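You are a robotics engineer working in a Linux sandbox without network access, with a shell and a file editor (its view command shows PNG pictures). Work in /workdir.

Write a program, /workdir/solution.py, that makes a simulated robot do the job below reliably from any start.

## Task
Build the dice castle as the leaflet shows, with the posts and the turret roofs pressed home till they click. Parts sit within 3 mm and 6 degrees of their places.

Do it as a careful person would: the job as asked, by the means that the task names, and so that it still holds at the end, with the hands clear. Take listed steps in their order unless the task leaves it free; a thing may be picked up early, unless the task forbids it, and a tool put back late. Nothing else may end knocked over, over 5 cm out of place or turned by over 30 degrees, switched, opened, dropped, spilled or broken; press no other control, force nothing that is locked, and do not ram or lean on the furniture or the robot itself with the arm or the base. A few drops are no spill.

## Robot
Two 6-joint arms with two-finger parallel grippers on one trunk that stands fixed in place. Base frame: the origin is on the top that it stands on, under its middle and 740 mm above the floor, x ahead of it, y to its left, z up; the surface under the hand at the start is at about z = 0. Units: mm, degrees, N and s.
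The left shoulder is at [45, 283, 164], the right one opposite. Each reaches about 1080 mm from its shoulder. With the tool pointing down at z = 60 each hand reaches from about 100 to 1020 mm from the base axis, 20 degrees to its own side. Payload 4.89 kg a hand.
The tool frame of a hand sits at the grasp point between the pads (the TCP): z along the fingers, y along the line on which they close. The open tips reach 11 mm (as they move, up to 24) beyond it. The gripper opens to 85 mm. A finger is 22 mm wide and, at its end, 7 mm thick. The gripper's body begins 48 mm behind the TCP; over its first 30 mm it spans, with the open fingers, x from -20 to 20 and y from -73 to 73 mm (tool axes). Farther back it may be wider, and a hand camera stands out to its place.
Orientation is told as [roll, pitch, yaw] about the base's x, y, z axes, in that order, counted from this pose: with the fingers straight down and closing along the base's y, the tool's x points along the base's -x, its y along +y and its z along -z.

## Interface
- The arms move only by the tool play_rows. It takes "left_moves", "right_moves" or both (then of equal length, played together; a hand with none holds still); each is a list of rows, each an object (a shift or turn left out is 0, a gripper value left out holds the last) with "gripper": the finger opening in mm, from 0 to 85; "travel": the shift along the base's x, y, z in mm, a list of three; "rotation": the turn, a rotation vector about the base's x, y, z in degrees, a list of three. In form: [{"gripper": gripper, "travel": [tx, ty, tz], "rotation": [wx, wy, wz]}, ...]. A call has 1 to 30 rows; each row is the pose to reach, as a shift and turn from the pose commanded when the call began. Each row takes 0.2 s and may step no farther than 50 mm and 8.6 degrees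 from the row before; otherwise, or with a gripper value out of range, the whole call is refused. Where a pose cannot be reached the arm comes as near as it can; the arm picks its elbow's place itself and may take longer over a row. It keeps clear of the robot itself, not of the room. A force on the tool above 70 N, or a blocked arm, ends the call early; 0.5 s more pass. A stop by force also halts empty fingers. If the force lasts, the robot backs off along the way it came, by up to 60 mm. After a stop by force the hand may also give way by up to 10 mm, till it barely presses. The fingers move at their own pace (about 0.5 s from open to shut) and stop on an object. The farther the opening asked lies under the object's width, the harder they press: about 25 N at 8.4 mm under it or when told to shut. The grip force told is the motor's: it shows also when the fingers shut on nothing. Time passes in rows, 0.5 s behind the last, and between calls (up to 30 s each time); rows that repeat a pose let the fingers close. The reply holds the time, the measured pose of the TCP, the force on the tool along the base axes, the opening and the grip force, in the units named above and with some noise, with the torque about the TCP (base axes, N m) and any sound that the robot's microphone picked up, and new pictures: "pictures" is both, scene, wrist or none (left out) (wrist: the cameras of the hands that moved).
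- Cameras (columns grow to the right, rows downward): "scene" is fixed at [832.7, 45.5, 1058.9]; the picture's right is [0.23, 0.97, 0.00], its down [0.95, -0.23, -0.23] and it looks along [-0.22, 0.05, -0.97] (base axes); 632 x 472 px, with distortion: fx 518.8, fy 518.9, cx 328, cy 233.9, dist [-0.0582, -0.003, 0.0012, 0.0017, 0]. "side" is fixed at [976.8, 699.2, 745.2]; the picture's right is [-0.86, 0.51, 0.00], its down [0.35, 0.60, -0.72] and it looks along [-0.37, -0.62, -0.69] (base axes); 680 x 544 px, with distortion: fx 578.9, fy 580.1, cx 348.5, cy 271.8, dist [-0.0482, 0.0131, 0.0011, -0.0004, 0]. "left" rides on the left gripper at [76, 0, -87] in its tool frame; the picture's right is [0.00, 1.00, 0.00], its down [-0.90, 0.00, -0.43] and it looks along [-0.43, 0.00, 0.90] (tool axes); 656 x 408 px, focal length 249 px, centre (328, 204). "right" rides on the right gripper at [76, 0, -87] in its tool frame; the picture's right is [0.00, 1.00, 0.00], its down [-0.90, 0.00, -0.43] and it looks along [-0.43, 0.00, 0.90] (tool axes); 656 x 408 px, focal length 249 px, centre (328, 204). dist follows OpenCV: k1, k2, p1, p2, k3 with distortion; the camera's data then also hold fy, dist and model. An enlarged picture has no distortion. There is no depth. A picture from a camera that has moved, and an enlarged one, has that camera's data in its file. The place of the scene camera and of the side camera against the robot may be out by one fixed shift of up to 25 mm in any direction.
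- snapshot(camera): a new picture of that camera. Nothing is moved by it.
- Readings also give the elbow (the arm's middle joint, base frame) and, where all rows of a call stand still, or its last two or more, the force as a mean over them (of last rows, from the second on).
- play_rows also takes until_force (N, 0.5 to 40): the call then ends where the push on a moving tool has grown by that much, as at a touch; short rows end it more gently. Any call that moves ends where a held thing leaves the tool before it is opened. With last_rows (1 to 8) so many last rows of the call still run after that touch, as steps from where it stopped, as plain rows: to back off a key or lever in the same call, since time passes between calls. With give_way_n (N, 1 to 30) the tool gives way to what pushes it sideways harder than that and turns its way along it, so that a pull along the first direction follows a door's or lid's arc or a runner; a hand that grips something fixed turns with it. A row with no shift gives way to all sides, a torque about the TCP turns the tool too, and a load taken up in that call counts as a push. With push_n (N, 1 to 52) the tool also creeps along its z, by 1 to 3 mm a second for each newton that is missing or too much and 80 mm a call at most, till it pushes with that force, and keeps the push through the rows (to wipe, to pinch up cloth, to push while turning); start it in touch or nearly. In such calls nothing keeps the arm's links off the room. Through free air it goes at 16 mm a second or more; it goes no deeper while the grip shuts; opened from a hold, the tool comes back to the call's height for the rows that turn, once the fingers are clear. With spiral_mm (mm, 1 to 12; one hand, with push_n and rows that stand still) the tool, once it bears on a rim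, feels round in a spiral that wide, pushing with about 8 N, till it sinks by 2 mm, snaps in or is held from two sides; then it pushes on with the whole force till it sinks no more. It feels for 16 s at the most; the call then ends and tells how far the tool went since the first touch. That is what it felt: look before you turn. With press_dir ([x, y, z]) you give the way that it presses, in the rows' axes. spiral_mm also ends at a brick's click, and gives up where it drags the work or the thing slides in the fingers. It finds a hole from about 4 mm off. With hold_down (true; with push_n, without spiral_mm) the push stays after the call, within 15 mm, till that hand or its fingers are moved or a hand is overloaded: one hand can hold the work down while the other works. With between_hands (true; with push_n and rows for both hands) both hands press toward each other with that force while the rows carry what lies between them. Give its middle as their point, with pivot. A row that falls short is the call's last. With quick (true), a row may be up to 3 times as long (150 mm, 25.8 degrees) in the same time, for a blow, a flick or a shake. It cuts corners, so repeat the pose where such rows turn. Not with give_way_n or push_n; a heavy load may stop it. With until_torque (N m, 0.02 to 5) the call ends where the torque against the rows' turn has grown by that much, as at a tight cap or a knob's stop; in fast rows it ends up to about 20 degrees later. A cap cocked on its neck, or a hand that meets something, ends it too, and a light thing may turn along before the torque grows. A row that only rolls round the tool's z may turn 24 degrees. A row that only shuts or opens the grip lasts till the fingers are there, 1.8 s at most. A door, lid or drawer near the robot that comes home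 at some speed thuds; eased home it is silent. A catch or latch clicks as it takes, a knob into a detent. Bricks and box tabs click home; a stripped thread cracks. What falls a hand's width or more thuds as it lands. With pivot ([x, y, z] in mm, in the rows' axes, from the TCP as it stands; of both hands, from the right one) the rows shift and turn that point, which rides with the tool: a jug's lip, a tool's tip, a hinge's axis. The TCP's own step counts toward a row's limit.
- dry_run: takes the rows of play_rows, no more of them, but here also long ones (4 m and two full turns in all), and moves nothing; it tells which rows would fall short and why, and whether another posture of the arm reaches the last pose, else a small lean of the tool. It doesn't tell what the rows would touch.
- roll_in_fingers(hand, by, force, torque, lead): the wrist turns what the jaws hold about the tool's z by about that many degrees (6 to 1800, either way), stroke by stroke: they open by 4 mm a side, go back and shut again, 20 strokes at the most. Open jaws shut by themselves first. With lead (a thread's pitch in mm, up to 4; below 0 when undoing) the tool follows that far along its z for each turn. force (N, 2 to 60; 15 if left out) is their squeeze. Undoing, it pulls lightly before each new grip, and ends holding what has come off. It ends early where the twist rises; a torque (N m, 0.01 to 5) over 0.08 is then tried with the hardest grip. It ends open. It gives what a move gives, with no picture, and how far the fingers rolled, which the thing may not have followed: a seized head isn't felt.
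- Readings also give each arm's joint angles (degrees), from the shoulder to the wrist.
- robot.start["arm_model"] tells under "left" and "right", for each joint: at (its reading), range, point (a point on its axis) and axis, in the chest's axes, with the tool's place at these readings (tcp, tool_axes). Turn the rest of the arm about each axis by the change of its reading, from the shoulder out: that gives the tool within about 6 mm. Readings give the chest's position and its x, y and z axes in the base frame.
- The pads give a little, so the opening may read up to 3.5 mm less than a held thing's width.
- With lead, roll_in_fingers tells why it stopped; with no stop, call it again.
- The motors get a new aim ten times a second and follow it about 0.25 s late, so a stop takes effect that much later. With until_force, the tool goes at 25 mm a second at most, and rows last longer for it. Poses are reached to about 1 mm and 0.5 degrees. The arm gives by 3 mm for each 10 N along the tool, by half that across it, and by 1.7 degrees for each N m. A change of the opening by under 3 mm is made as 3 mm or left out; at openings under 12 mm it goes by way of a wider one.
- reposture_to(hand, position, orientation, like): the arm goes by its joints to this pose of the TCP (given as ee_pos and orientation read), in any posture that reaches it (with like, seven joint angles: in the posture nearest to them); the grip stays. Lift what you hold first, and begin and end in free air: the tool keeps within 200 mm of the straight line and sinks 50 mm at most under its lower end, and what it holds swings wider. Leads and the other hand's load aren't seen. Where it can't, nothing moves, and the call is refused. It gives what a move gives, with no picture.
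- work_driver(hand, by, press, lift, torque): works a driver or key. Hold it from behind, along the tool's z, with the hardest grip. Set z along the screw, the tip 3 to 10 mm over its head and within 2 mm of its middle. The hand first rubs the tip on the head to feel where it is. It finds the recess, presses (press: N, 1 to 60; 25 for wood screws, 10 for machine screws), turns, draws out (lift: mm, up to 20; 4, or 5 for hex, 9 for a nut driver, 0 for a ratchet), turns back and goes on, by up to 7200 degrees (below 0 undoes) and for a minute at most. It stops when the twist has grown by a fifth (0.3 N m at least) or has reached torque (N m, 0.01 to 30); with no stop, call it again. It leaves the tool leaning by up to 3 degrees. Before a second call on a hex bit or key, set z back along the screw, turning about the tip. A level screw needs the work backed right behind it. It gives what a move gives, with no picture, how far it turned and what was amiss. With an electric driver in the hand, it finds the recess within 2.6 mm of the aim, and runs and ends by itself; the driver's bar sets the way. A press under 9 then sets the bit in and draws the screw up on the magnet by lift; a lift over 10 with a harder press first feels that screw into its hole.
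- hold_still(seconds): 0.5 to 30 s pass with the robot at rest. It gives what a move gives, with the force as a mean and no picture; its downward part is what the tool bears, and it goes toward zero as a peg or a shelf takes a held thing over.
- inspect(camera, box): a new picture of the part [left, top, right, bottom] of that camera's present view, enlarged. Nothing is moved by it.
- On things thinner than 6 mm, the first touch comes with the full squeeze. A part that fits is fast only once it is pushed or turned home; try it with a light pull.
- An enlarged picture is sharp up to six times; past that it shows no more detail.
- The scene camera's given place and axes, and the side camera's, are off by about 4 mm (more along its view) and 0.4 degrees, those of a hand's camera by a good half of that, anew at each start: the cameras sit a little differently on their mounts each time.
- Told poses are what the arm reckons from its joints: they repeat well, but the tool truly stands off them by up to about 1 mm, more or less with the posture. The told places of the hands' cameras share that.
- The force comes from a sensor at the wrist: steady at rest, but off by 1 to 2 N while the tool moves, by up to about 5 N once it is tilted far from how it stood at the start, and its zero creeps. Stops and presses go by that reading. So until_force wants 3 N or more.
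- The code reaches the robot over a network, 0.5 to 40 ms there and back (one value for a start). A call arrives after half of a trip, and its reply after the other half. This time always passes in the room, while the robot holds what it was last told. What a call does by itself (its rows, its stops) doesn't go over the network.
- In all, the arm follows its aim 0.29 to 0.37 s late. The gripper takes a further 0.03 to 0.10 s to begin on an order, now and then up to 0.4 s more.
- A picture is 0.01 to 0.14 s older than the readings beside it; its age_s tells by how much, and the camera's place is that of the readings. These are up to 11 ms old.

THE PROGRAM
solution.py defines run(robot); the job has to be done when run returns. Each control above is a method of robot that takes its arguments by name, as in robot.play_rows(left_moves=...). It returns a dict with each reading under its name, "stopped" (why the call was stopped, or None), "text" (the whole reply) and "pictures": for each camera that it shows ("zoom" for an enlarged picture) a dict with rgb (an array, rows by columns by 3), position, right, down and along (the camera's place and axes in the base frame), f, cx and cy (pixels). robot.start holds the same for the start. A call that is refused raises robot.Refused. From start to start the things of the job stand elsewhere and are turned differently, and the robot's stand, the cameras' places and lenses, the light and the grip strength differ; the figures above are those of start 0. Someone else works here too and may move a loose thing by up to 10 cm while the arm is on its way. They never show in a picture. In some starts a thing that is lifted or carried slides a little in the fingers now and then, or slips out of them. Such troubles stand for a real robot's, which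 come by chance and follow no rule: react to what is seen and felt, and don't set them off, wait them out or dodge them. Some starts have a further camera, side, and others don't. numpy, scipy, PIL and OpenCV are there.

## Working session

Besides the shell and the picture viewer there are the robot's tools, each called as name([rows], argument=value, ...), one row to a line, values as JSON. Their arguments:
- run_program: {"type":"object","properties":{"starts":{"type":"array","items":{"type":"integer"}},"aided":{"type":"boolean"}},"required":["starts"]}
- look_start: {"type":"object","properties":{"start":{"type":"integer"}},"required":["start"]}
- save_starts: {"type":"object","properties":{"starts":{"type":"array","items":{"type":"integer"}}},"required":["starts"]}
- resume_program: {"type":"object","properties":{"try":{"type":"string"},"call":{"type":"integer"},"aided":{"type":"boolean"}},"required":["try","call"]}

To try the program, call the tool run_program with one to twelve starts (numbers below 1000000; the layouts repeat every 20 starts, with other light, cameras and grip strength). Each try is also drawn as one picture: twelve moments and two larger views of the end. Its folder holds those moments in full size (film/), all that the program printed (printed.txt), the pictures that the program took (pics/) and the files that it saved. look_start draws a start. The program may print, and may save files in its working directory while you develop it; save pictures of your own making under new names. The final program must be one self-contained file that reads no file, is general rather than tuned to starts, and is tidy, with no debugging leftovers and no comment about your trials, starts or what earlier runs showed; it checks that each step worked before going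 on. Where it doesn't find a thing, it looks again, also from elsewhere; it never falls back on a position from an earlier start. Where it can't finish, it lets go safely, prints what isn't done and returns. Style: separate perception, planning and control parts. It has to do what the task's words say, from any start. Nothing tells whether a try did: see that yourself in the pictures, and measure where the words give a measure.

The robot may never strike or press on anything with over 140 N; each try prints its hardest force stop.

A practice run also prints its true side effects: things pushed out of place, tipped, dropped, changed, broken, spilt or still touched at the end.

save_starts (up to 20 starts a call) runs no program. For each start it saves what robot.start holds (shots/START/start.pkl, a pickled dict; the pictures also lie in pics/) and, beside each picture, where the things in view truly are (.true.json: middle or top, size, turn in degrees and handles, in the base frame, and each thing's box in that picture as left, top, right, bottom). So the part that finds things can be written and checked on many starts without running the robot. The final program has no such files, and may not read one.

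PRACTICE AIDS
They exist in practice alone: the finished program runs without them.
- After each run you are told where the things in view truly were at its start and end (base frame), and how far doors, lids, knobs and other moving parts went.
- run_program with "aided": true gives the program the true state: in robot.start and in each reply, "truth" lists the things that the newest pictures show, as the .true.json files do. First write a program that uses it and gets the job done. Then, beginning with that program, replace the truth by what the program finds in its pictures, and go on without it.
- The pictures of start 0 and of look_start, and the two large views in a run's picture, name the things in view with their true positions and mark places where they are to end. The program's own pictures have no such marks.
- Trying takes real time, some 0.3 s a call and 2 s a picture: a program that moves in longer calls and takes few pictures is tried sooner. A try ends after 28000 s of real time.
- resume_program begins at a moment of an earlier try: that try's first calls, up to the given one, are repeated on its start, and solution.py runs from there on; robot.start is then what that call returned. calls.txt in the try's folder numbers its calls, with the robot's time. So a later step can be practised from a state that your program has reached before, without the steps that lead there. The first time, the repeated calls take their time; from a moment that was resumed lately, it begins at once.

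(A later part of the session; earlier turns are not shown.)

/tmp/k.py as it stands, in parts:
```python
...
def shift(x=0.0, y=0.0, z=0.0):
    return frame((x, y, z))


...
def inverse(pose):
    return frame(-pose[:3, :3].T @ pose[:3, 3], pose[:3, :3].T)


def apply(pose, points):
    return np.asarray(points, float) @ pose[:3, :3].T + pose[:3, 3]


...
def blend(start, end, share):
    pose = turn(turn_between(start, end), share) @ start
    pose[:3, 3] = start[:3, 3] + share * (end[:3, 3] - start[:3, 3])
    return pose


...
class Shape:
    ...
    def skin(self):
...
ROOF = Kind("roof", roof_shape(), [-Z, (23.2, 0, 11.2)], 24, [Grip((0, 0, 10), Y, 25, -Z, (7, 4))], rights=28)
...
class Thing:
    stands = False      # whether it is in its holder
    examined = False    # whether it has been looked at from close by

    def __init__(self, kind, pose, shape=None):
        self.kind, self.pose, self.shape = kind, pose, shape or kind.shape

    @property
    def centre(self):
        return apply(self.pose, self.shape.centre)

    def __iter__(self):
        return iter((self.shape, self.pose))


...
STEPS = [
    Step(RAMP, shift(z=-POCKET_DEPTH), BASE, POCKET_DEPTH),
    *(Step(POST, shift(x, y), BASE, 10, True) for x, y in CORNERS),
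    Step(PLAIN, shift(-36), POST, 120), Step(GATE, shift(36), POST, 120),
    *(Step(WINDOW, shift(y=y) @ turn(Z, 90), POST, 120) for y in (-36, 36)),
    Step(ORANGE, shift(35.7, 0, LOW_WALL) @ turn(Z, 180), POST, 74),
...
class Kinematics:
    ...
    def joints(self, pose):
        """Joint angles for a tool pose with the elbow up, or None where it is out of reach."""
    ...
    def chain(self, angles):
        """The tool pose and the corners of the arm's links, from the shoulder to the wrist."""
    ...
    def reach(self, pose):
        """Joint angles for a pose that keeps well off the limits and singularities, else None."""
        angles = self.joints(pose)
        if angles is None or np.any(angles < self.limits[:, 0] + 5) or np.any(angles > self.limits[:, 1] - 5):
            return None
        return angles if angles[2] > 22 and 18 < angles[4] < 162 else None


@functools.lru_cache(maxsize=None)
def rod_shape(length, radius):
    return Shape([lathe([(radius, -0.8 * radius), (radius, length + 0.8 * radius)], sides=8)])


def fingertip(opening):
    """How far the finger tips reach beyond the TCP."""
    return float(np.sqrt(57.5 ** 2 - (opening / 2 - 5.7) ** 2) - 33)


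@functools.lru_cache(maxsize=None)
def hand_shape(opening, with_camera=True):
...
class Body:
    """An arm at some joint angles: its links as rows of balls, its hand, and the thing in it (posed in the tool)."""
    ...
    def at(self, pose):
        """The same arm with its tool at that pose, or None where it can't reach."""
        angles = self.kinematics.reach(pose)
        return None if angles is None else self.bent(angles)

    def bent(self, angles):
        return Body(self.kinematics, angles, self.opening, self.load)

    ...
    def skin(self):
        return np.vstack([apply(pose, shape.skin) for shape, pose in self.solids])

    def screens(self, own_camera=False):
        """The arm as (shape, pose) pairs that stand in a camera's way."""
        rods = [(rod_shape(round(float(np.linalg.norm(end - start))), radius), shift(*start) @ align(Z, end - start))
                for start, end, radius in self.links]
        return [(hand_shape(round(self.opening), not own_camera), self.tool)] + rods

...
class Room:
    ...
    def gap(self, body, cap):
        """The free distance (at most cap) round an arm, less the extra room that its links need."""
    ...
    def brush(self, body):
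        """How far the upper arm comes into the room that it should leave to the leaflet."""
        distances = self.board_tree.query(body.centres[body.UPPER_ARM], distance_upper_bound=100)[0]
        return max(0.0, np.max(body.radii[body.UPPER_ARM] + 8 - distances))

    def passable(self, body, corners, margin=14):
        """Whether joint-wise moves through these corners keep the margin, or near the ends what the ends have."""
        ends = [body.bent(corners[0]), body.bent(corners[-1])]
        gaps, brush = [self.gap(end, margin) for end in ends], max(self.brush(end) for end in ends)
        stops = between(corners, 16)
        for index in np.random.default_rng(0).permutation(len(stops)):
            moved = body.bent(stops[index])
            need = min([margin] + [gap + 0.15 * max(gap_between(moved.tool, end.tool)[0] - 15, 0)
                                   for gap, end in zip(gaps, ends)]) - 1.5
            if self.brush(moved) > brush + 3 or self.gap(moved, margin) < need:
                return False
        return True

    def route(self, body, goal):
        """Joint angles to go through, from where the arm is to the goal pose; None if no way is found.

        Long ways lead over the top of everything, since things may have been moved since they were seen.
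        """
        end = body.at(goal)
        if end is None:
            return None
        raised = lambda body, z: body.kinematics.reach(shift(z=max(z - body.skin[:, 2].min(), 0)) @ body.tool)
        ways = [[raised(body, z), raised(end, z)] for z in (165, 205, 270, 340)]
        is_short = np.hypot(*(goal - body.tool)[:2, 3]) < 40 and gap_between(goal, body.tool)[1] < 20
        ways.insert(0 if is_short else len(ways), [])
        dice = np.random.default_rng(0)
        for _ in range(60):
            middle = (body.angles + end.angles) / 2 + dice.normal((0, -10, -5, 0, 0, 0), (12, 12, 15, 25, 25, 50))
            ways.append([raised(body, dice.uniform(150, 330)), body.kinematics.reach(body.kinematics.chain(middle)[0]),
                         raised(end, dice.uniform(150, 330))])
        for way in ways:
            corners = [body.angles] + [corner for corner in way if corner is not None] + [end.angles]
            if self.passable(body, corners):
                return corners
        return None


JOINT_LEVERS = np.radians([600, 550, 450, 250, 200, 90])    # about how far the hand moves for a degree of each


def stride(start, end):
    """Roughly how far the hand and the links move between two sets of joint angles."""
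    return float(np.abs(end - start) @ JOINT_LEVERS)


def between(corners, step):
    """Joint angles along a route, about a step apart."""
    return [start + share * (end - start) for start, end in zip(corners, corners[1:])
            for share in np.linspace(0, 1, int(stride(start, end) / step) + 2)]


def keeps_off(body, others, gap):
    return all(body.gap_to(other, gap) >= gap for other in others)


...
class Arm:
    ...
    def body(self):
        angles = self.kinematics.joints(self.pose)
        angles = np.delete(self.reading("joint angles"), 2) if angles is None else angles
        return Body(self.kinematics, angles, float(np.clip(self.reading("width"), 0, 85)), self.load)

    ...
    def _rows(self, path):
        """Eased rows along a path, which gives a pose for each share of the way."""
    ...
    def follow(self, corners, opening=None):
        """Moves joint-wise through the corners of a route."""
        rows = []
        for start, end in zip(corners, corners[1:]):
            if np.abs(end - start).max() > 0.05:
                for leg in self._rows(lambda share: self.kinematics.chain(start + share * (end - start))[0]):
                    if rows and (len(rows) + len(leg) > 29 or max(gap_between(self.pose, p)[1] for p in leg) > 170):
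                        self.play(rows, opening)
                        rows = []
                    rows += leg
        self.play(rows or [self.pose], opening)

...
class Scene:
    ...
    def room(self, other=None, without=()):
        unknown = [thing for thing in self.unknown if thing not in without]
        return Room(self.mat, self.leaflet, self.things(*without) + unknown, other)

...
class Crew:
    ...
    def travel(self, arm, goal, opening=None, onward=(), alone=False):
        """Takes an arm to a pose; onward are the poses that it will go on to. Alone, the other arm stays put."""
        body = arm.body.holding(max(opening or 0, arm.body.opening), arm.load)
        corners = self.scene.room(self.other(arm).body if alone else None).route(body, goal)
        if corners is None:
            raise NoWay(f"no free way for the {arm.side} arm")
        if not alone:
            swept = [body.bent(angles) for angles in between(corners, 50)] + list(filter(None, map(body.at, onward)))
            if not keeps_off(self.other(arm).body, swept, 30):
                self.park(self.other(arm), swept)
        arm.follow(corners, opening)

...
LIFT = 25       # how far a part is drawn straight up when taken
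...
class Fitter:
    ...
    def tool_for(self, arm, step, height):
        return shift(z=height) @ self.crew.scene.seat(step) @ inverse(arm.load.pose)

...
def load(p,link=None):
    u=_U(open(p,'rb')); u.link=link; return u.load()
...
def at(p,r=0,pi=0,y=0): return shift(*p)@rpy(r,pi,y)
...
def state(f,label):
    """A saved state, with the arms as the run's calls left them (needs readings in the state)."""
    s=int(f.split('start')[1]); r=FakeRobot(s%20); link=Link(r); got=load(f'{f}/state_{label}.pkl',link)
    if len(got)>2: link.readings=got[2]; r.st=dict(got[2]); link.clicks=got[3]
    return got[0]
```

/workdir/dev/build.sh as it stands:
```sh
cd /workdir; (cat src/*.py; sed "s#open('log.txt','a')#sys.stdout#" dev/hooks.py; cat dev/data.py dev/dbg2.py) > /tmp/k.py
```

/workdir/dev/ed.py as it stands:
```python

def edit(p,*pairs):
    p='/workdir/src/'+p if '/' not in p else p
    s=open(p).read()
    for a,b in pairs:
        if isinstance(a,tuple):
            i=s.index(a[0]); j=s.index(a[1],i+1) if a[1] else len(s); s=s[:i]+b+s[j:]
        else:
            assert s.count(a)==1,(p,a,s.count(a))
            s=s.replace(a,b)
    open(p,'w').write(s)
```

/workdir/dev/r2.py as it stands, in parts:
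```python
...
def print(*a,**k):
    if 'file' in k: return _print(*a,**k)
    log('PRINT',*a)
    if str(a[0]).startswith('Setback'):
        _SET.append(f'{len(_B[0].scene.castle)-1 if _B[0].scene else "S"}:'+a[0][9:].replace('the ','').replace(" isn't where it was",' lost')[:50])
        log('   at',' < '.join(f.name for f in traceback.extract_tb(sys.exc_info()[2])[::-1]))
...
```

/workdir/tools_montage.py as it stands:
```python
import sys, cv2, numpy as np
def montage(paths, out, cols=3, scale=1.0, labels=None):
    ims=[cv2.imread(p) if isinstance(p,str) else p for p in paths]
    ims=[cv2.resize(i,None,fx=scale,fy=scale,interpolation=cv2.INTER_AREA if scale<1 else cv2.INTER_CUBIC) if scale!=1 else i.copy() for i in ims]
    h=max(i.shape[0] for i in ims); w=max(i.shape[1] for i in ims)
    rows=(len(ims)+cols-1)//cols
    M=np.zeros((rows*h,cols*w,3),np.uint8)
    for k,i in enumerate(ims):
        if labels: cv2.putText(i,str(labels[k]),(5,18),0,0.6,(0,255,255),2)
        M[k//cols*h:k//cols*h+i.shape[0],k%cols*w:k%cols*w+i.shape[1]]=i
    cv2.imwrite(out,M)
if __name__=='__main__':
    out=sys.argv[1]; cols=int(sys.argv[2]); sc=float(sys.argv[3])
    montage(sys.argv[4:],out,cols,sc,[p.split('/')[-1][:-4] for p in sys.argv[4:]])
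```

```bash
cd /workdir; cat > /tmp/q1.py <<'EOF'
exec(open('/tmp/k.py').read())
for f,l,side,n in(('runs/012_start7','13a1','right',13),):
    B=state(f,l); arm=B.crew.arms[side]; sc=B.scene
    tool=shift(z=25)@min((B.fetcher.origin@s@inverse(arm.load.pose) for s in ROOF.symmetries),key=lambda t:np.linalg.norm(t[:3,3]-[736.6,-172.6,33]))
    print(np.round(tool,2))
    k=arm.kinematics; body=Body(k,k.joints(tool),50 if n==0 else 25,arm.load)
    step=STEPS[n]; goal=B.fitter.tool_for(arm,step,step.travel+LIFT); room=sc.room(); end=body.at(goal)
    print(np.round(goal,2))
    print(np.round(body.angles),None if end is None else np.round(end.angles),'gaps',room.gap(body,14),room.gap(end,14),'brush',room.brush(body),room.brush(end))
    raised = lambda body, z: body.kinematics.reach(shift(z=max(z - body.skin[:, 2].min(), 0)) @ body.tool)
    for z in(165,270):
        c=[body.angles,raised(body,z),raised(end,z),end.angles]; print([x is None for x in c]); c=[x for x in c if x is not None]
        t=time.time(); r=[(round(room.gap(body.bent(a),14)),round(room.brush(body.bent(a)))) for a in between(c,32)]; print(*r)
    print(np.round(k.limits))
EOF
python3 /tmp/q1.py
```

```text
[[ 5.000e-02 -1.000e+00  4.000e-02  7.366e+02]
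 [-7.600e-01 -7.000e-02 -6.400e-01 -1.726e+02]
 [ 6.400e-01  0.000e+00 -7.700e-01  5.790e+01]
 [ 0.000e+00  0.000e+00  0.000e+00  1.000e+00]]
[[-1.8000e-01  7.1000e-01  6.8000e-01  5.3300e+02]
 [ 1.8000e-01  7.1000e-01 -6.8000e-01  1.3506e+02]
 [-9.7000e-01  0.0000e+00 -2.6000e-01  1.9720e+02]
 [ 0.0000e+00  0.0000e+00  0.0000e+00  1.0000e+00]]
[ 21.  49.  68. 102. 128. -68.] [ 57.  49.  59.  70. 161. 129.] gaps 7.522741709229045 14 brush 0.0 0.0
[False, False, False, False]
(8, 0) (8, 0) (8, 0) (8, 0) (8, 0) (8, 0) (8, 0) (8, 0) (8, 0) (1, 0) (-3, 0) (-2, 0) (-4, 0) (-8, 0) (-8, 0) (-6, 0) (-4, 0) (1, 0) (8, 0) (14, 0) (14, 0) (14, 0) (14, 0) (14, 0) (14, 0) (12, 0) (11, 0) (13, 0) (9, 0) (5, 0) (3, 0) (2, 0) (3, 0) (6, 0) (9, 0) (14, 0) (14, 0) (14, 0) (14, 0) (14, 0) (14, 0) (14, 0) (14, 0) (14, 0)
[False, False, False, False]
(8, 0) (8, 0) (8, 0) (8, 0) (8, 0) (8, 0) (8, 0) (8, 0) (8, 0) (8, 0) (8, 0) (8, 0) (8, 0) (8, 0) (1, 0) (-3, 0) (-2, 0) (-4, 0) (-8, 0) (-8, 0) (-6, 0) (-3, 0) (3, 0) (11, 0) (14, 0) (14, 0) (14, 0) (14, 0) (14, 0) (12, 0) (11, 0) (12, 0) (11, 0) (7, 0) (3, 0) (2, 0) (3, 0) (5, 0) (9, 0) (13, 0) (14, 0) (14, 0) (14, 0) (14, 0) (14, 0) (14, 0) (14, 0) (14, 0) (14, 0) (14, 0) (14, 0) (14, 0) (14, 0)
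[[-170.  170.]
 [ -95.  112.]
 [   2.  164.]
 [ -66.  273.]
 [-170.  170.]
 [-175.  175.]]
```

```bash
cd /workdir; python3 - <<'EOF'
exec(open('/workdir/dev/ed.py').read())
edit('f_plan.py',
('''        return angles if angles[2] > 22 and 18 < angles[4] < 162 else None
''','''        return angles if angles[2] > 22 and 18 < angles[4] < 162 else None

    def leg(self, start, end):
        """The joint angles for each share of a move: in a straight line if it is a pure lift, else joint by joint."""
        first, last = self.chain(start)[0], self.chain(end)[0]
        if np.allclose(first[:2], last[:2], atol=1e-3):
            return lambda share: self.joints(blend(first, last, share))
        return lambda share: start + share * (end - start)

    def between(self, corners, step):
        """Joint angles along a route, about a step apart."""
        return [angles for start, end in zip(corners, corners[1:])
                for angles in map(self.leg(start, end), np.linspace(0, 1, int(stride(start, end) / step) + 2))]
'''),
('''    def screens(self, own_camera=False):''','''    @property
    def lowest(self):
        return min(apply(pose, shape.vertices)[:, 2].min() for shape, pose in self.solids)

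    def screens(self, own_camera=False):'''),
(("    def passable(self, body, corners","def keeps_off"),'''    def route(self, body, goal):
        """Joint angles to go through, from where the arm is to the goal pose; None if no way is found."""
        end = body.at(goal)
        return end and Passage(self, body, end).route()


JOINT_LEVERS = np.radians([600, 550, 450, 250, 200, 90])    # about how far the hand moves for a degree of each


def stride(start, end):
    """Roughly how far the hand and the links move between two sets of joint angles."""
    return float(np.abs(end - start) @ JOINT_LEVERS)


class Passage:
    """The search for a way between two postures.

    A way keeps a margin, or near its ends what the ends have. Away from them it leads over the top of everything,
    since things may have been moved since they were seen.
    """

    MARGIN, HEIGHTS = 14, (165, 205, 270, 340)

    def __init__(self, room, start, end):
        self.room, self.ends, self.kinematics = room, (start, end), start.kinematics
        self.gaps = [room.gap(body, self.MARGIN) for body in self.ends]
        self.lows = [body.lowest for body in self.ends]
        self.brush = max(map(room.brush, self.ends))

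    def is_free(self, angles):
        body = self.ends[0].bent(angles)
        offsets = [body.tool[:3, 3] - end.tool[:3, 3] for end in self.ends]
        need = min(gap + 0.12 * max(np.linalg.norm(offset) - 40, 0) for gap, offset in zip(self.gaps, offsets))
        floor = min(low - 15 + 1.5 * max(np.hypot(*offset[:2]) - 40, 0) for low, offset in zip(self.lows, offsets))
        return (body.lowest >= min(floor, 135) and self.room.brush(body) <= self.brush + 3
                and self.room.gap(body, self.MARGIN) >= min(need, self.MARGIN) - 1.5)

    def passable(self, corners):
        return all(map(self.is_free, np.random.default_rng(0).permutation(self.kinematics.between(corners, 16))))

    def lifts(self, index):
        """Ways straight up from one end, to each of the heights, as far as they are free."""
        body, ways = self.ends[index], []
        for height in self.HEIGHTS:
            top = self.kinematics.reach(shift(z=max(height - self.lows[index], 0)) @ body.tool)
            is_open = top is not None and self.passable([ways[-1][-1] if ways else body.angles, top])
            ways.append([body.angles, top] if is_open else ways[-1] if ways else [body.angles])
        return ways

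    def route(self):
        start, end = self.ends
        if np.hypot(*(end.tool - start.tool)[:2, 3]) < 80 and self.passable([start.angles, end.angles]):
            return [start.angles, end.angles]
        trees = [self.lifts(0), self.lifts(1)]
        for out, back in zip(*trees):
            if self.passable([out[-1], back[-1]]):
                return out + back[::-1]
        return self._explore([tree + [[body.angles]] for tree, body in zip(trees, self.ends)])

    def _explore(self, trees):
        """Grows a tree of free ways from each end, toward random postures and toward each other, till they meet."""
        dice, (start, end) = np.random.default_rng(0), self.ends
        for attempt in range(500):
            target = dice.normal(start.angles + dice.uniform() * (end.angles - start.angles), (14, 16, 18, 30, 30, 50))
            target = self.kinematics.reach(self.kinematics.chain(target)[0])
            if target is not None:
                first = self._grow(trees[attempt % 2], target)
                second = self._grow(trees[1 - attempt % 2], first[-1])
                if np.allclose(first[-1], second[-1]):
                    return self._shortened((first + second[-2::-1])[::1 - 2 * (attempt % 2)])
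        return None

    def _grow(self, tree, target):
        way = min(tree, key=lambda way: stride(way[-1], target))
        free = list(itertools.takewhile(self.is_free, self.kinematics.between([way[-1], target], 16)[1:]))
        if free:
            tree.append(way := way + free[-1:])
        return way

    def _shortened(self, corners):
        for index in range(len(corners) - 1, 1, -1):
            if self.passable([corners[0], corners[index]]):
                return corners[:1] + self._shortened(corners[index:])
        return corners[:1] + self._shortened(corners[1:]) if len(corners) > 2 else corners


'''))
edit('i_job.py',("between(corners, 50)] + list(filter(None, map(body.at, onward)))","arm.kinematics.between(corners, 50)]\n            swept += filter(None, map(body.at, onward))"))
edit('h_control.py',("                for leg in self._rows(lambda share: self.kinematics.chain(start + share * (end - start))[0]):","                angles = self.kinematics.leg(start, end)\n                for leg in self._rows(lambda share: self.kinematics.chain(angles(share))[0]):"),
('"""Moves joint-wise through the corners of a route."""','"""Moves through the corners of a route."""'))
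EOF
sh dev/build.sh; cat > /tmp/q1.py <<'EOF'
exec(open('/tmp/k.py').read())
np.set_printoptions(suppress=True)
for f,l,side,n in(('runs/012_start3','0a1','left',0),('runs/012_start7','13a1','right',13),):
    B=state(f,l); arm=B.crew.arms[side]; sc=B.scene
    tool=shift(z=25)@min((B.fetcher.origin@s@inverse(arm.load.pose) for s in arm.load.kind.symmetries),key=lambda t:np.linalg.norm(t[:3,3]-[736.6,-172.6,33]))
    k=arm.kinematics; body=Body(k,k.joints(tool),50 if n==0 else 25,arm.load)
    step=STEPS[n]; goal=B.fitter.tool_for(arm,step,step.travel+LIFT); room=sc.room(); end=body.at(goal)
    t=time.time(); r=room.route(body,goal); print(time.time()-t,None if r is None else np.round(r))
EOF
python3 /tmp/q1.py
```

```text
0.14440536499023438 [[ 33.  23. 106. 131.  89. -47.]
 [ 33.  14.  96. 111.  89. -47.]
 [ 15.  20.  88. 108.  90.  14.]
 [ 15.  27.  97. 124.  90.  14.]]
1.5511806011199951 [[ 21.  49.  68. 102. 128. -68.]
 [  5.  33.  78. 109. 103. -36.]
 [ 18.  42.  56.  80. 138.  70.]
 [ 50.  43.  61.  85. 153.  97.]
 [ 57.  49.  59.  70. 161. 129.]]
```

```bash
cd /workdir; wc -l src/*.py; cat src/m_build.py; cat src/l_fit.py
```

```text
    84 src/a_geometry.py
   122 src/b_shapes.py
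   165 src/c_kit.py
   293 src/d_fit.py
   313 src/e_find.py
   288 src/f_plan.py
   218 src/g_choose.py
   200 src/h_control.py
   137 src/i_job.py
   149 src/j_survey.py
   130 src/k_fetch.py
   166 src/l_fit.py
   116 src/m_build.py
  2381 total


# ======================================================================================
# The job: step by step, with a new look and a new try after each setback
# ======================================================================================

class Builder:
    ATTEMPTS = 12

    def __init__(self, robot):
        self.crew = Crew(Link(robot))
        self.surveyor, self.fitter = Surveyor(self.crew), Fitter(self.crew)
        self.fetcher = Fetcher(self.crew, self.surveyor)
        self.at_seat = False    # whether the present part may be on its seat already
        self.eyes = []          # the arms whose cameras then see it

    @property
    def scene(self):
        return self.crew.scene

    @property
    def steps_left(self):
        return STEPS[len(self.scene.castle) - 1:] if self.scene and self.scene.castle else STEPS

    def persist(self, task, *arguments):
        """Runs a task, which is told the number of the attempt, till it goes through."""
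        for attempt in range(self.ATTEMPTS):
            try:
                return task(attempt, *arguments)
            except Setback as setback:
                print(f"Setback: {setback}")
                self.eyes = []
                if isinstance(setback, Lost):
                    self.scene.lose(setback.thing)
        raise Setback("too many setbacks")

    def mount(self, attempt, step):
        arm = self.crew.carrier()
        if arm and (attempt % 3 == 0 or not self.fitter.can_fit(arm, step)):
            self.fetcher.put_aside(arm)
        self.find_lost(step)
        if not self.at_seat:
            arm = self.crew.carrier() or self.fetcher.fetch(step)
            self.eyes, self.at_seat = self.fitter.insert(arm, step), True
        self.confirm(step)

    def find_lost(self, step):
        """Finds what is missing; a part that dropped right over its seat may well have slid home."""
        while self.scene.lost:
            thing = self.scene.lost.pop()
            if thing.kind is step.kind and np.hypot(*(thing.pose - self.scene.seat(step))[:2, 3]) < 4 and (
                    thing.pose[2, 3] > self.scene.seat(step)[2, 3] + 0.01):
                self.at_seat = True
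            else:
                self.surveyor.find_again(thing)

    def confirm(self, step):
        """Makes sure that the part sits, and has clicked if it should; then counts it to the castle."""
        scene, link = self.scene, self.crew.link
        part = Thing(step.kind, scene.seat(step))
        clicks = sum(done.clicks for done in STEPS[:len(scene.castle)])
        fit = self.fitter.sight_part(step, self.eyes)
        is_over_seat = fit.support > 0.4 and np.hypot(*(fit.pose - part.pose)[:2, 3]) < 2
        if is_over_seat and step.clicks and (link.clicks < clicks or not sits(step, part.pose, fit)):
            scene.unknown = [Thing(step.kind, fit.pose)]
            try:
                self.fitter.press_on_top(scene.unknown[0], PRESS_NEWTONS + 6)
            finally:
                scene.unknown = []
            fit = self.fitter.sight_part(step, [])
        self.at_seat = False
        if sits(step, part.pose, fit):
            scene.castle.append(part)
        elif fit.support > 0.55:
            scene.loose.append(Thing(step.kind, fit.pose))
            scene.loose[-1].examined = True
            raise Setback(f"the {step.kind.name} doesn't sit right")
        else:
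            raise Lost(part)

    def finish(self, attempt):
        """Presses the roofs, and the posts under them, once more if a click is missing; clears the hands."""
        for thing in self.scene.castle:
            if thing.kind is ROOF and self.crew.link.clicks < sum(step.clicks for step in STEPS):
                self.fitter.press_on_top(thing, PRESS_NEWTONS + 6)
        self.clear_hands(attempt)

    def clear_hands(self, attempt):
        if arm := self.crew.carrier():
            self.fetcher.put_aside(arm)
        for arm in sorted(self.crew.arms.values(), key=lambda arm: arm.pose[2, 3], reverse=attempt % 2 == 0):
            self.crew.park(arm)

    def build(self):
        self.persist(lambda attempt: self.surveyor.first_survey())
        for step in self.steps_left:
            self.persist(self.mount, step)
        self.persist(self.finish)

    def give_up(self):
        print("Not done:", ", ".join(step.kind.name for step in self.steps_left) or "the last check")
        if self.scene:
            try:
                self.persist(self.clear_hands)
            except Setback:
                print("The hands could not be cleared.")


def run(robot):
    builder = Builder(robot)
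    try:
        builder.build()
    except Setback:
        builder.give_up()
    else:
        print("The castle is built.")


# ======================================================================================
# The job: fitting a part to the castle
# ======================================================================================

STANDOFF = 3                                    # how far over its first contact a part is held for aiming
NUDGES = [(0, 0), (0, 0), (0.8, 0), (-0.8, 0), (0, 0.8), (0, -0.8)]       # of the aim, try by try


class Fitter:
    """Lines a part up with its seat by sight, lowers it by feel, and checks that it sits."""

    def __init__(self, crew):
        self.crew = crew

    def tool_for(self, arm, step, height):
        return shift(z=height) @ self.crew.scene.seat(step) @ inverse(arm.load.pose)

    def can_fit(self, arm, step):
        """Whether the hand, as it holds the part, can bring it onto the seat."""
        room, empty = self.crew.scene.room(), arm.body.holding(arm.body.opening)
        bodies = [empty.at(self.tool_for(arm, step, height)) for height in (0, step.travel + LIFT)]
        return all(body and room.gap(body, 2) > -1 and room.brush(body) < 45 for body in bodies)

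    def bring_watcher(self, arm, step):
        """Brings the other hand's camera to see the part at its entry, across the line of sight of the arm's own."""
        scene, watcher = self.crew.scene, self.crew.other(arm)
        tool = self.tool_for(arm, step, step.travel + STANDOFF)
        skin = apply(tool @ arm.load.pose, step.kind.shape.skin)
        points = skin[skin[:, 2] < skin[:, 2].min() + 40]
        points, target = points[::len(points) // 60 + 1], points.mean(axis=0)
        sight, screens = unit((tool @ arm.mount)[:3, 3] - target), scene.things() + [(arm.body.solids[0][0], tool)]
        merit = lambda way: np.mean(~covered(points, target + 220 * way, screens)) * np.linalg.norm(np.cross(way, sight))
        ways = sorted(itertools.starmap(bearing, itertools.product(range(0, 360, 24), (32, 18, 46))), key=merit)
        beside = [arm.body.at(self.tool_for(arm, step, height)) for height in (step.travel, step.travel + LIFT, 0)]
        beside += [arm.body.holding(arm.body.opening + 18).at(self.tool_for(arm, step, 0) @ shift(z=-HOVER))]
        found = self.crew.aim(watcher, points, ways[:-30:-1], (210, 260), list(filter(None, beside)), hidden=0.7)
        return [watcher] if found else []

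    def castle_views(self, arms, step, part):
        """Views of a part at its seat or over it, each set right against the parts that guide it."""
        scene = self.crew.scene
        entry = apply(shift(z=step.travel) @ scene.seat(step), step.kind.shape.vertices)
        entry = np.array([*entry.mean(axis=0)[:2], entry[:, 2].min()])
        around = entry + np.array(list(itertools.product((-42, 42), (-42, 42), (-22, 0))))
        views = [self.crew.look(arm, np.vstack([apply(part.pose, part.shape.vertices), around])) for arm in arms]
        others = scene.loose + scene.holders + [part]
        fit = Fit(scene.castle, spread((3, 3, 1), (0.2, 0.2, 1)), views, others, most=150, pivot=entry)
        if fit.support < 0.35:
            raise Lost(scene.castle[0])
        if np.linalg.norm(apply(fit.motion, entry) - entry) > 2.5:
            scene.move_castle(fit.pose)
            raise Setback("the castle has shifted")
        guides = [thing for thing in scene.castle if thing.kind is step.guide]
        others += [thing for thing in scene.castle if thing not in guides]
        for view in views:
            view.camera = inverse(fit.motion) @ view.camera
            own = Fit(guides, spread(1, 0.25), [view], others, (0.6, 0.2, 0), pivot=entry)
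            view.camera = inverse(own.motion) @ view.camera
        return views

    def sight_load(self, arm, watchers, step):
        """Sees how the part in hand stands to the castle; returns by how much that differs from what was thought."""
        part = arm.carried
        views = self.castle_views([arm] + watchers, step, part)
        for scale in (1, 3):
            fit = Fit([part], scale * spread((2.5, 1.5, 2.5), (1.2, 3, 1.2), arm.pose), views,
                      self.crew.scene.things(), pivot=arm.pose[:3, 3])
            if fit.support > 0.45:
                arm.load.pose = inverse(arm.pose) @ fit.pose
                return np.linalg.norm(part.shape.vertices @ (fit.pose - part.pose)[:3, :3].T
                                      + (fit.pose - part.pose)[:3, 3], axis=1).max()
        raise Setback(f"the {step.kind.name} isn't seen in the fingers")

    def line_up(self, arm, watchers, step):
        """Brings the part to just over its entry, till the cameras show it there."""
        for _ in range(4):
            arm.line(self.tool_for(arm, step, step.travel + STANDOFF))
            if self.sight_load(arm, watchers, step) < 1.5:
                break

    def lower(self, arm, step, nudge):
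        """Lowers the part by feel; tells whether it went in, as far as it goes without pressing."""
        top, bottom = (shift(*nudge) @ self.tool_for(arm, step, height) for height in (step.travel + STANDOFF, -5))
        arm.feel(top, bottom, 6, first=13, last=20)
        height = arm.carried.pose[2, 3] - self.crew.scene.seat(step)[2, 3]
        return height < (step.travel - 2.5 if step.clicks else 2)

    def insert(self, arm, step):
        """Puts the part in hand on its seat and lets go; returns the arms whose cameras see it there."""
        crew = self.crew
        crew.travel(arm, self.tool_for(arm, step, step.travel + LIFT), onward=[self.tool_for(arm, step, 0)])
        watchers = self.bring_watcher(arm, step)
        self.sight_load(arm, watchers, step)
        for nudge in NUDGES:
            if not self.can_fit(arm, step):
                raise Setback(f"the {step.kind.name} has slid too far in the fingers")
            self.line_up(arm, watchers, step)
            if self.lower(arm, step, nudge):
                break
            arm.line(self.tool_for(arm, step, step.travel + 2 * STANDOFF))
        else:
            raise Setback(f"the {step.kind.name} doesn't go in")
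        if step.clicks:
            arm.nudge(0.85 * arm.press(crew.scene.clicks_due + 1, step.travel))
        arm.let_go()
        return [arm] + watchers

    def sight_part(self, step, arms):
        """The Fit of a part on its seat, from these arms' cameras as they stand, or else from new sides."""
        scene = self.crew.scene
        part = Thing(step.kind, scene.seat(step))
        seen = lambda views: Fit([part], spread((1.5, 1.5, 3), 2), views, scene.things())
        fit = seen(self.castle_views(arms, step, part)) if arms else None
        if fit is None or not sits(step, part.pose, fit):
            scene.unknown = [part]
            views = []
            try:
                for azimuth in (20, 140, 260):
                    for view in self.crew.look_round(apply(part.pose, part.shape.vertices), [azimuth], 200, 55):
                        views += self.castle_views([self.crew.arms[view.side]], step, part)
            finally:
                scene.unknown = []
            fit = seen(views)
        return fit

    def press_corner(self, corner):
        """Presses down what stands at a corner of the tower with the tips of the shut fingers."""
        crew, base = self.crew, self.crew.scene.castle[0].pose
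        points = np.vstack([apply(inverse(base) @ thing.pose, thing.shape.vertices) for thing in crew.scene.castle])
        height = points[np.hypot(*(points[:, :2] - corner).T) < 3][:, 2].max()
        top, room, options = apply(base, (*corner, height + fingertip(0))), crew.scene.room(), []
        for arm, heading in itertools.product(crew.arms.values(), range(0, 360, 30)):
            body = arm.body.holding(0).at(shift(*top + 8 * Z) @ turn(Z, heading) @ HAND_DOWN)
            if body and room.gap(body, 5) > 3:
                options.append((posture_cost(room, body) + stride(arm.body.angles, body.angles) / 700, arm, body.tool))
        if not options:
            raise NoWay("the top of the tower can't be reached")
        _, arm, above = min(options, key=lambda option: option[0])
        crew.travel(arm, shift(z=LIFT) @ above, 0, [above])
        arm.line(above)
        arm.feel(above, shift(z=-14) @ above, 3, last=16)
        give = arm.press(crew.scene.clicks_due, 8)
        heard = crew.link.clicks
        arm.nudge(35 * unit(give + 0.1 * Z), rows=1)
        return crew.link.clicks >= heard

    def secure(self):
        """Presses the tower's corners in turn, the latest first, till every post and roof has clicked and stayed so."""
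        scene, link = self.crew.scene, self.crew.link
        seats = [tuple(step.seat[:2, 3]) for step in STEPS[:len(scene.castle) - 1] if step.clicks]
        corners = collections.deque(dict.fromkeys(reversed(seats)))
        for _ in range(5 * len(corners)):
            if link.clicks >= scene.clicks_due:
                break
            if self.press_corner(corners[0]):
                corners.rotate(-1)
        return link.clicks >= scene.clicks_due


def sits(step, seat, fit):
    """Whether a fit shows the part within tolerance of its seat."""
    miss = np.linalg.norm(apply(fit.pose, step.kind.shape.centre) - apply(seat, step.kind.shape.centre))
    return fit.support > 0.4 and miss < 2.4 and gap_between(nearest_twin(step.kind, fit.pose, seat), seat)[1] < 5.5 + (
        4 * (step.kind is ROOF))
```

```bash
cd /workdir; cat src/h_control.py src/i_job.py
```

```text
# ======================================================================================
# Control: one arm with its gripper and camera
# ======================================================================================

class Setback(Exception):
    """Something did not go as planned; the job looks again and retries."""


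class NoWay(Setback):
    """An arm can't get to where it is wanted."""


class Lost(Setback):
    """A thing isn't where it was last seen."""

    def __init__(self, thing):
        super().__init__(f"the {thing.kind.name} isn't where it was")
        self.thing = thing


def camera_pose(picture):
    axes = np.column_stack([picture["right"], picture["down"], picture["along"]])
    return frame(picture["position"], Rotation.from_matrix(axes).as_matrix())


def fixed_view(picture, screens):
    """The view of a camera that stands in the room, freed of its distortion."""
    lens = np.array([[picture["f"], 0, picture["cx"] - 0.5], [0, picture["f"], picture["cy"] - 0.5], [0, 0, 1]])
    rgb = cv2.undistort(picture["rgb"], lens, np.array(picture.get("dist", np.zeros(5)), float))
    return View({**picture, "rgb": rgb}, camera_pose(picture), mat_colour([picture]), screens)


def eased(rows):
    """Shares of the way, row by row, that start and end gently; rows is the count needed at full speed."""
    count = int(np.ceil(rows)) + 2
    speeds = np.minimum(np.minimum(np.arange(count) + 1, count - np.arange(count)) / 2.5, 1)
    return np.cumsum(speeds) / speeds.sum()


class Link:
    """The calls to the robot, and its latest readings."""

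    def __init__(self, robot):
        self.robot, self.readings = robot, robot.start
        self.clicks = 0         # how many parts have been heard to snap home and not to pop out again

    def call(self, name, **arguments):
        try:
            reply = getattr(self.robot, name)(**arguments)
        except self.robot.Refused as refusal:
            raise Setback(f"the robot refused a call: {refusal}") from refusal
        if "left_ee_pos" in reply:
            self.readings = reply
        for line in reply.get("text", "").splitlines():
            if line.startswith("heard:"):
                self.clicks += line.count("snap") + line.count("click") - line.count("pop")
        return reply


class Arm:
    """Rows are reckoned from the measured pose, so each move also takes up the error that the last one left."""

    ROW_MM, ROW_DEGREES = 44, 7.6
    PRESS_NEWTONS = 30
    SPLAY = 0.125       # how far the hand gives outward for each millimetre that it gives upward

    def __init__(self, link, side):
        self.link, self.side, start = link, side, link.readings
        self.kinematics = Kinematics(start["arm_model"][side], np.array(start["chest position"]))
        picture = start["pictures"][side]
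        self.mount = inverse(self.pose) @ camera_pose(picture)
        self.lens = View(picture, np.eye(4), None)
        self.mat_colour = mat_colour([picture])
        self.load = None        # the Thing in the fingers, posed in the tool's frame
        self.tare = np.zeros(3)     # the force that was read in free air before the latest touch

    def reading(self, name):
        return self.link.readings[f"{self.side}_{name}"]

    @property
    def pose(self):
        axes = Rotation.from_euler("xyz", self.reading("orientation"), degrees=True).as_matrix()
        return frame(self.reading("ee_pos"), axes) @ HAND_DOWN

    @property
    def body(self):
        angles = self.kinematics.joints(self.pose)
        angles = np.delete(self.reading("joint angles"), 2) if angles is None else angles
        return Body(self.kinematics, angles, float(np.clip(self.reading("width"), 0, 85)), self.load)

    def play(self, poses, opening=None, **options):
        origin = self.pose
        rows = [{"travel": (pose[:3, 3] - origin[:3, 3]).tolist(), "rotation": turn_between(origin, pose).tolist()}
                for pose in poses]
        if opening is not None:
            rows[0]["gripper"] = float(opening)
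        reply = self.link.call("play_rows", **{f"{self.side}_moves": rows}, **options)
        self.check_load()
        if reply["stopped"] and not options:
            raise Setback(f"the {self.side} arm was stopped: {reply['stopped']}")
        return reply

    @property
    def carried(self):
        """The thing in the fingers, posed in the base frame."""
        return Thing(self.load.kind, self.pose @ self.load.pose)

    def check_load(self):
        if self.load and self.reading("width") < 1:
            dropped, self.load = self.carried, None
            raise Lost(dropped)

    def _rows(self, path):
        """Eased rows along a path, which gives a pose for each share of the way."""
        shares = np.linspace(0, 1, 25)
        poses = [path(share) for share in shares]
        steps = [max(mm / self.ROW_MM, degrees / self.ROW_DEGREES) + 1e-6
                 for mm, degrees in map(gap_between, poses, poses[1:])]
        progress = np.concatenate([[0], np.cumsum(steps)])
        legs = int(progress[-1] // 18) + 1
        return [[path(np.interp((leg + share) / legs * progress[-1], progress, shares))
                 for share in eased(progress[-1] / legs)] for leg in range(legs)]

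    def follow(self, corners, opening=None):
        """Moves through the corners of a route."""
        rows = []
        for start, end in zip(corners, corners[1:]):
            if np.abs(end - start).max() > 0.05:
                angles = self.kinematics.leg(start, end)
                for leg in self._rows(lambda share: self.kinematics.chain(angles(share))[0]):
                    if rows and (len(rows) + len(leg) > 29 or max(gap_between(self.pose, p)[1] for p in leg) > 170):
                        self.play(rows, opening)
                        rows = []
                    rows += leg
        self.play(rows or [self.pose], opening)

    def line(self, goal, opening=None):
        start = self.pose
        for leg in self._rows(lambda share: blend(start, goal, share)):
            self.play(leg, opening)

    def feel(self, start, goal, newtons, first=0, last=10):
        """Follows a line till something pushes back, creeping along its first and last millimetres."""
        length, self.tare = gap_between(start, goal)[0], np.array(self.reading("wrist_force"))
        first, last = min(first, length / 2), min(last, length / 2)
        marks = np.unique(np.concatenate([
            np.linspace(0, first, int(first / 1.3) + 1), np.linspace(first, length - last, int(length / 40) + 2),
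            np.linspace(length - last, length, int(last / 1.3) + 1)]))
        return self.play([blend(start, goal, mark / length) for mark in marks], until_force=newtons)

    def nudge(self, travel, rows=3):
        """Shifts the commanded pose; against something firm that changes the force rather than the place."""
        self.link.call("play_rows", **{f"{self.side}_moves": [{"travel": travel.tolist()}] * rows})

    def press(self, clicks, depth):
        """From a touch, presses down till so many clicks stand, or in full; returns how far the arm then gives.

        A push from the side levers the posts out of their catches, so each step also steers away from any.
        """
        start, ordered, calm = self.pose[:3, 3], np.zeros(3), 0
        down = -Z - self.SPLAY * unit((start - self.body.centres[0]) * (1, 1, 0))
        for _ in range(14):
            force = self.reading("wrist_force") - self.tare
            sideways, missing = np.hypot(*force[:2]), self.PRESS_NEWTONS - force[2]
            is_home = self.link.clicks >= clicks or start[2] - self.pose[2, 3] > depth
            calm += sideways < 0.8 and missing < 3
            if calm == 2 or (is_home and sideways < 1.2):
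                break
            step = np.clip(0.2 * force, -0.6, 0.6) * (1, 1, 0) + np.clip(0.45 * missing, 0, 3.5 * (not is_home)) * down
            self.nudge(step)
            ordered += step
        return self.pose[:3, 3] - start - ordered

    def grip(self, opening):
        self.play([self.pose] * 2, opening)
        return self.reading("width")

    def let_go(self):
        """Opens the fingers and draws back along them."""
        self.load = None
        self.grip(min(self.reading("width") + 14, 85))
        self.back_off()

    def back_off(self):
        self.line(self.pose @ shift(z=-HOVER))

    def look(self, points, screens):
        """An enlarged picture that holds these points, as far as they are in the camera's view."""
        tool, lens = self.pose, self.lens
        pixels = np.clip(lens.project(apply(inverse(tool @ self.mount), points)), 0, lens.size)
        low, high = pixels.min(axis=0), pixels.max(axis=0)
        size = lens.size * np.clip(np.max((high - low + 12) / lens.size), 1 / 6, 1)
        corner = np.clip((low + high - size) / 2, 0, lens.size - size)
        box = [int(value) for value in (*corner, *np.minimum(np.ceil(corner + size), lens.size))]
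        picture = self.link.call("inspect", camera=self.side, box=box)["pictures"]["zoom"]
        view = View(picture, tool @ self.mount, self.mat_colour, self.body.screens(own_camera=True)[:1] + screens)
        view.side, view.tool = self.side, tool
        return view


# ======================================================================================
# The job: moving both arms about, and keeping track of the things
# ======================================================================================

class Scene:
    """What is known to be on the table."""

    def __init__(self, mat, leaflet):
        self.mat, self.leaflet = mat, leaflet
        self.castle, self.loose, self.holders = [], [], []      # the castle's first thing is its base
        self.lost = []                                          # things to look for, as they were last seen
        self.unknown = []                                       # space that may hold things not yet found

    @property
    def clicks_due(self):
        return sum(step.clicks for step in STEPS[:len(self.castle) - 1])

    def things(self, *without):
        return [thing for thing in self.castle + self.loose + self.holders if thing not in without]

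    def room(self, other=None, without=()):
        unknown = [thing for thing in self.unknown if thing not in without]
        return Room(self.mat, self.leaflet, self.things(*without) + unknown, other)

    def seat(self, step):
        return self.castle[0].pose @ step.seat

    def move_castle(self, pose):
        motion = levelled(pose, MAT_THICKNESS + BASE_HEIGHT) @ inverse(self.castle[0].pose)
        for thing in self.castle:
            thing.pose = motion @ thing.pose

    def add(self, sighting):
        thing = sighting.thing
        if thing.kind is STAND:
            self.holders.append(thing)
        else:
            self.loose.append(thing)
            thing.stands = sighting.stands
            if thing.stands:
                self.holders.append(Thing(STAND, thing.pose, thing.kind.holder))

    def lose(self, thing):
        self.loose = [other for other in self.loose if other is not thing]
        self.lost.append(thing)

    def bounds(self):
        """The corners of the space in which the kit may lie."""
        corners = [self.mat.spot(x, y) for x in (-1, 1) for y in (-1, 1)]
        return np.min(corners, axis=0) - (140, 60, MAT_THICKNESS), np.max(corners, axis=0) + (50, 60, 135)

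    def unknown_space(self, low, high):
        return Thing(STAND, np.eye(4), Shape([box(*zip(low, high))], skin_step=12))


class Crew:
    """Both arms; the one that is idle makes way for the one that works."""

    def __init__(self, link):
        self.link, self.scene = link, None
        self.arms = {side: Arm(link, side) for side in ("left", "right")}

    def other(self, arm):
        return self.arms["right" if arm.side == "left" else "left"]

    def carrier(self):
        """The arm that holds something, or None."""
        for arm in self.arms.values():
            arm.check_load()
        return next((arm for arm in self.arms.values() if arm.load), None)

    def nearest_first(self, point):
        return sorted(self.arms.values(), key=lambda arm: np.linalg.norm(point - arm.body.centres[0]))

    def travel(self, arm, goal, opening=None, onward=(), alone=False):
        """Takes an arm to a pose; onward are the poses that it will go on to. Alone, the other arm stays put."""
        body = arm.body.holding(max(opening or 0, arm.body.opening), arm.load)
        corners = self.scene.room(self.other(arm).body if alone else None).route(body, goal)
        if corners is None:
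            raise NoWay(f"no free way for the {arm.side} arm")
        if not alone:
            swept = [body.bent(angles) for angles in arm.kinematics.between(corners, 50)]
            swept += filter(None, map(body.at, onward))
            if not keeps_off(self.other(arm).body, swept, 30):
                self.park(self.other(arm), swept)
        arm.follow(corners, opening)

    def park(self, arm, swept=()):
        """Takes an arm up and to its own side, clear of the given postures of the other."""
        room = self.scene.room(self.other(arm).body)
        for body in parking_places(arm.body, room):
            if keeps_off(body, swept, 30) and (corners := room.route(arm.body, body.tool)):
                return arm.follow(corners)
        raise NoWay(f"the {arm.side} arm can't make way")

    def aim(self, arm, points, directions, distances, beside=(), without=(), hidden=0.4):
        """Brings an arm's camera to see the points, from the first direction that allows it; tells if one did.

        With beside (postures of the other arm), that arm stays where it is.
        """
        room, target = self.scene.room(), (points.min(axis=0) + points.max(axis=0)) / 2
        screens = self.scene.things(*without) + [screen for body in beside[:1] for screen in body.screens()]
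        screens += [self.scene.leaflet] if self.scene.leaflet else []
        ways_tried = 0
        for body in viewpoints(arm.body, arm.mount, target, directions, distances):
            if room.brush(body) > 0 or room.gap(body, 20) < 20 or not keeps_off(body, beside, 20):
                continue
            if np.mean(covered(points, (body.tool @ arm.mount)[:3, 3], screens)) > hidden:
                continue
            try:
                self.travel(arm, body.tool, alone=bool(beside))
                return True
            except NoWay:
                ways_tried += 1
                if ways_tried == 4:
                    break
        return False

    def look(self, arm, points):
        screens = self.other(arm).body.screens() + ([self.scene.leaflet] if self.scene.leaflet else [])
        return arm.look(points, screens)

    def look_round(self, points, azimuths, distance, elevation=60, without=(), arms=None):
        """Views of some points from several sides."""
        views = []
        for azimuth in azimuths:
            directions = [bearing(azimuth + aside, elevation + up) for up in (0, 12) for aside in (0, 25, -25)]
            for arm in arms or self.nearest_first(points.mean(axis=0)):
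                if self.aim(arm, points, directions, (distance, 1.2 * distance), without=without):
                    views.append(self.look(arm, points))
                    break
        return views

    def fixed_view(self, picture):
        return fixed_view(picture, [screen for arm in self.arms.values() for screen in arm.body.screens()])
```

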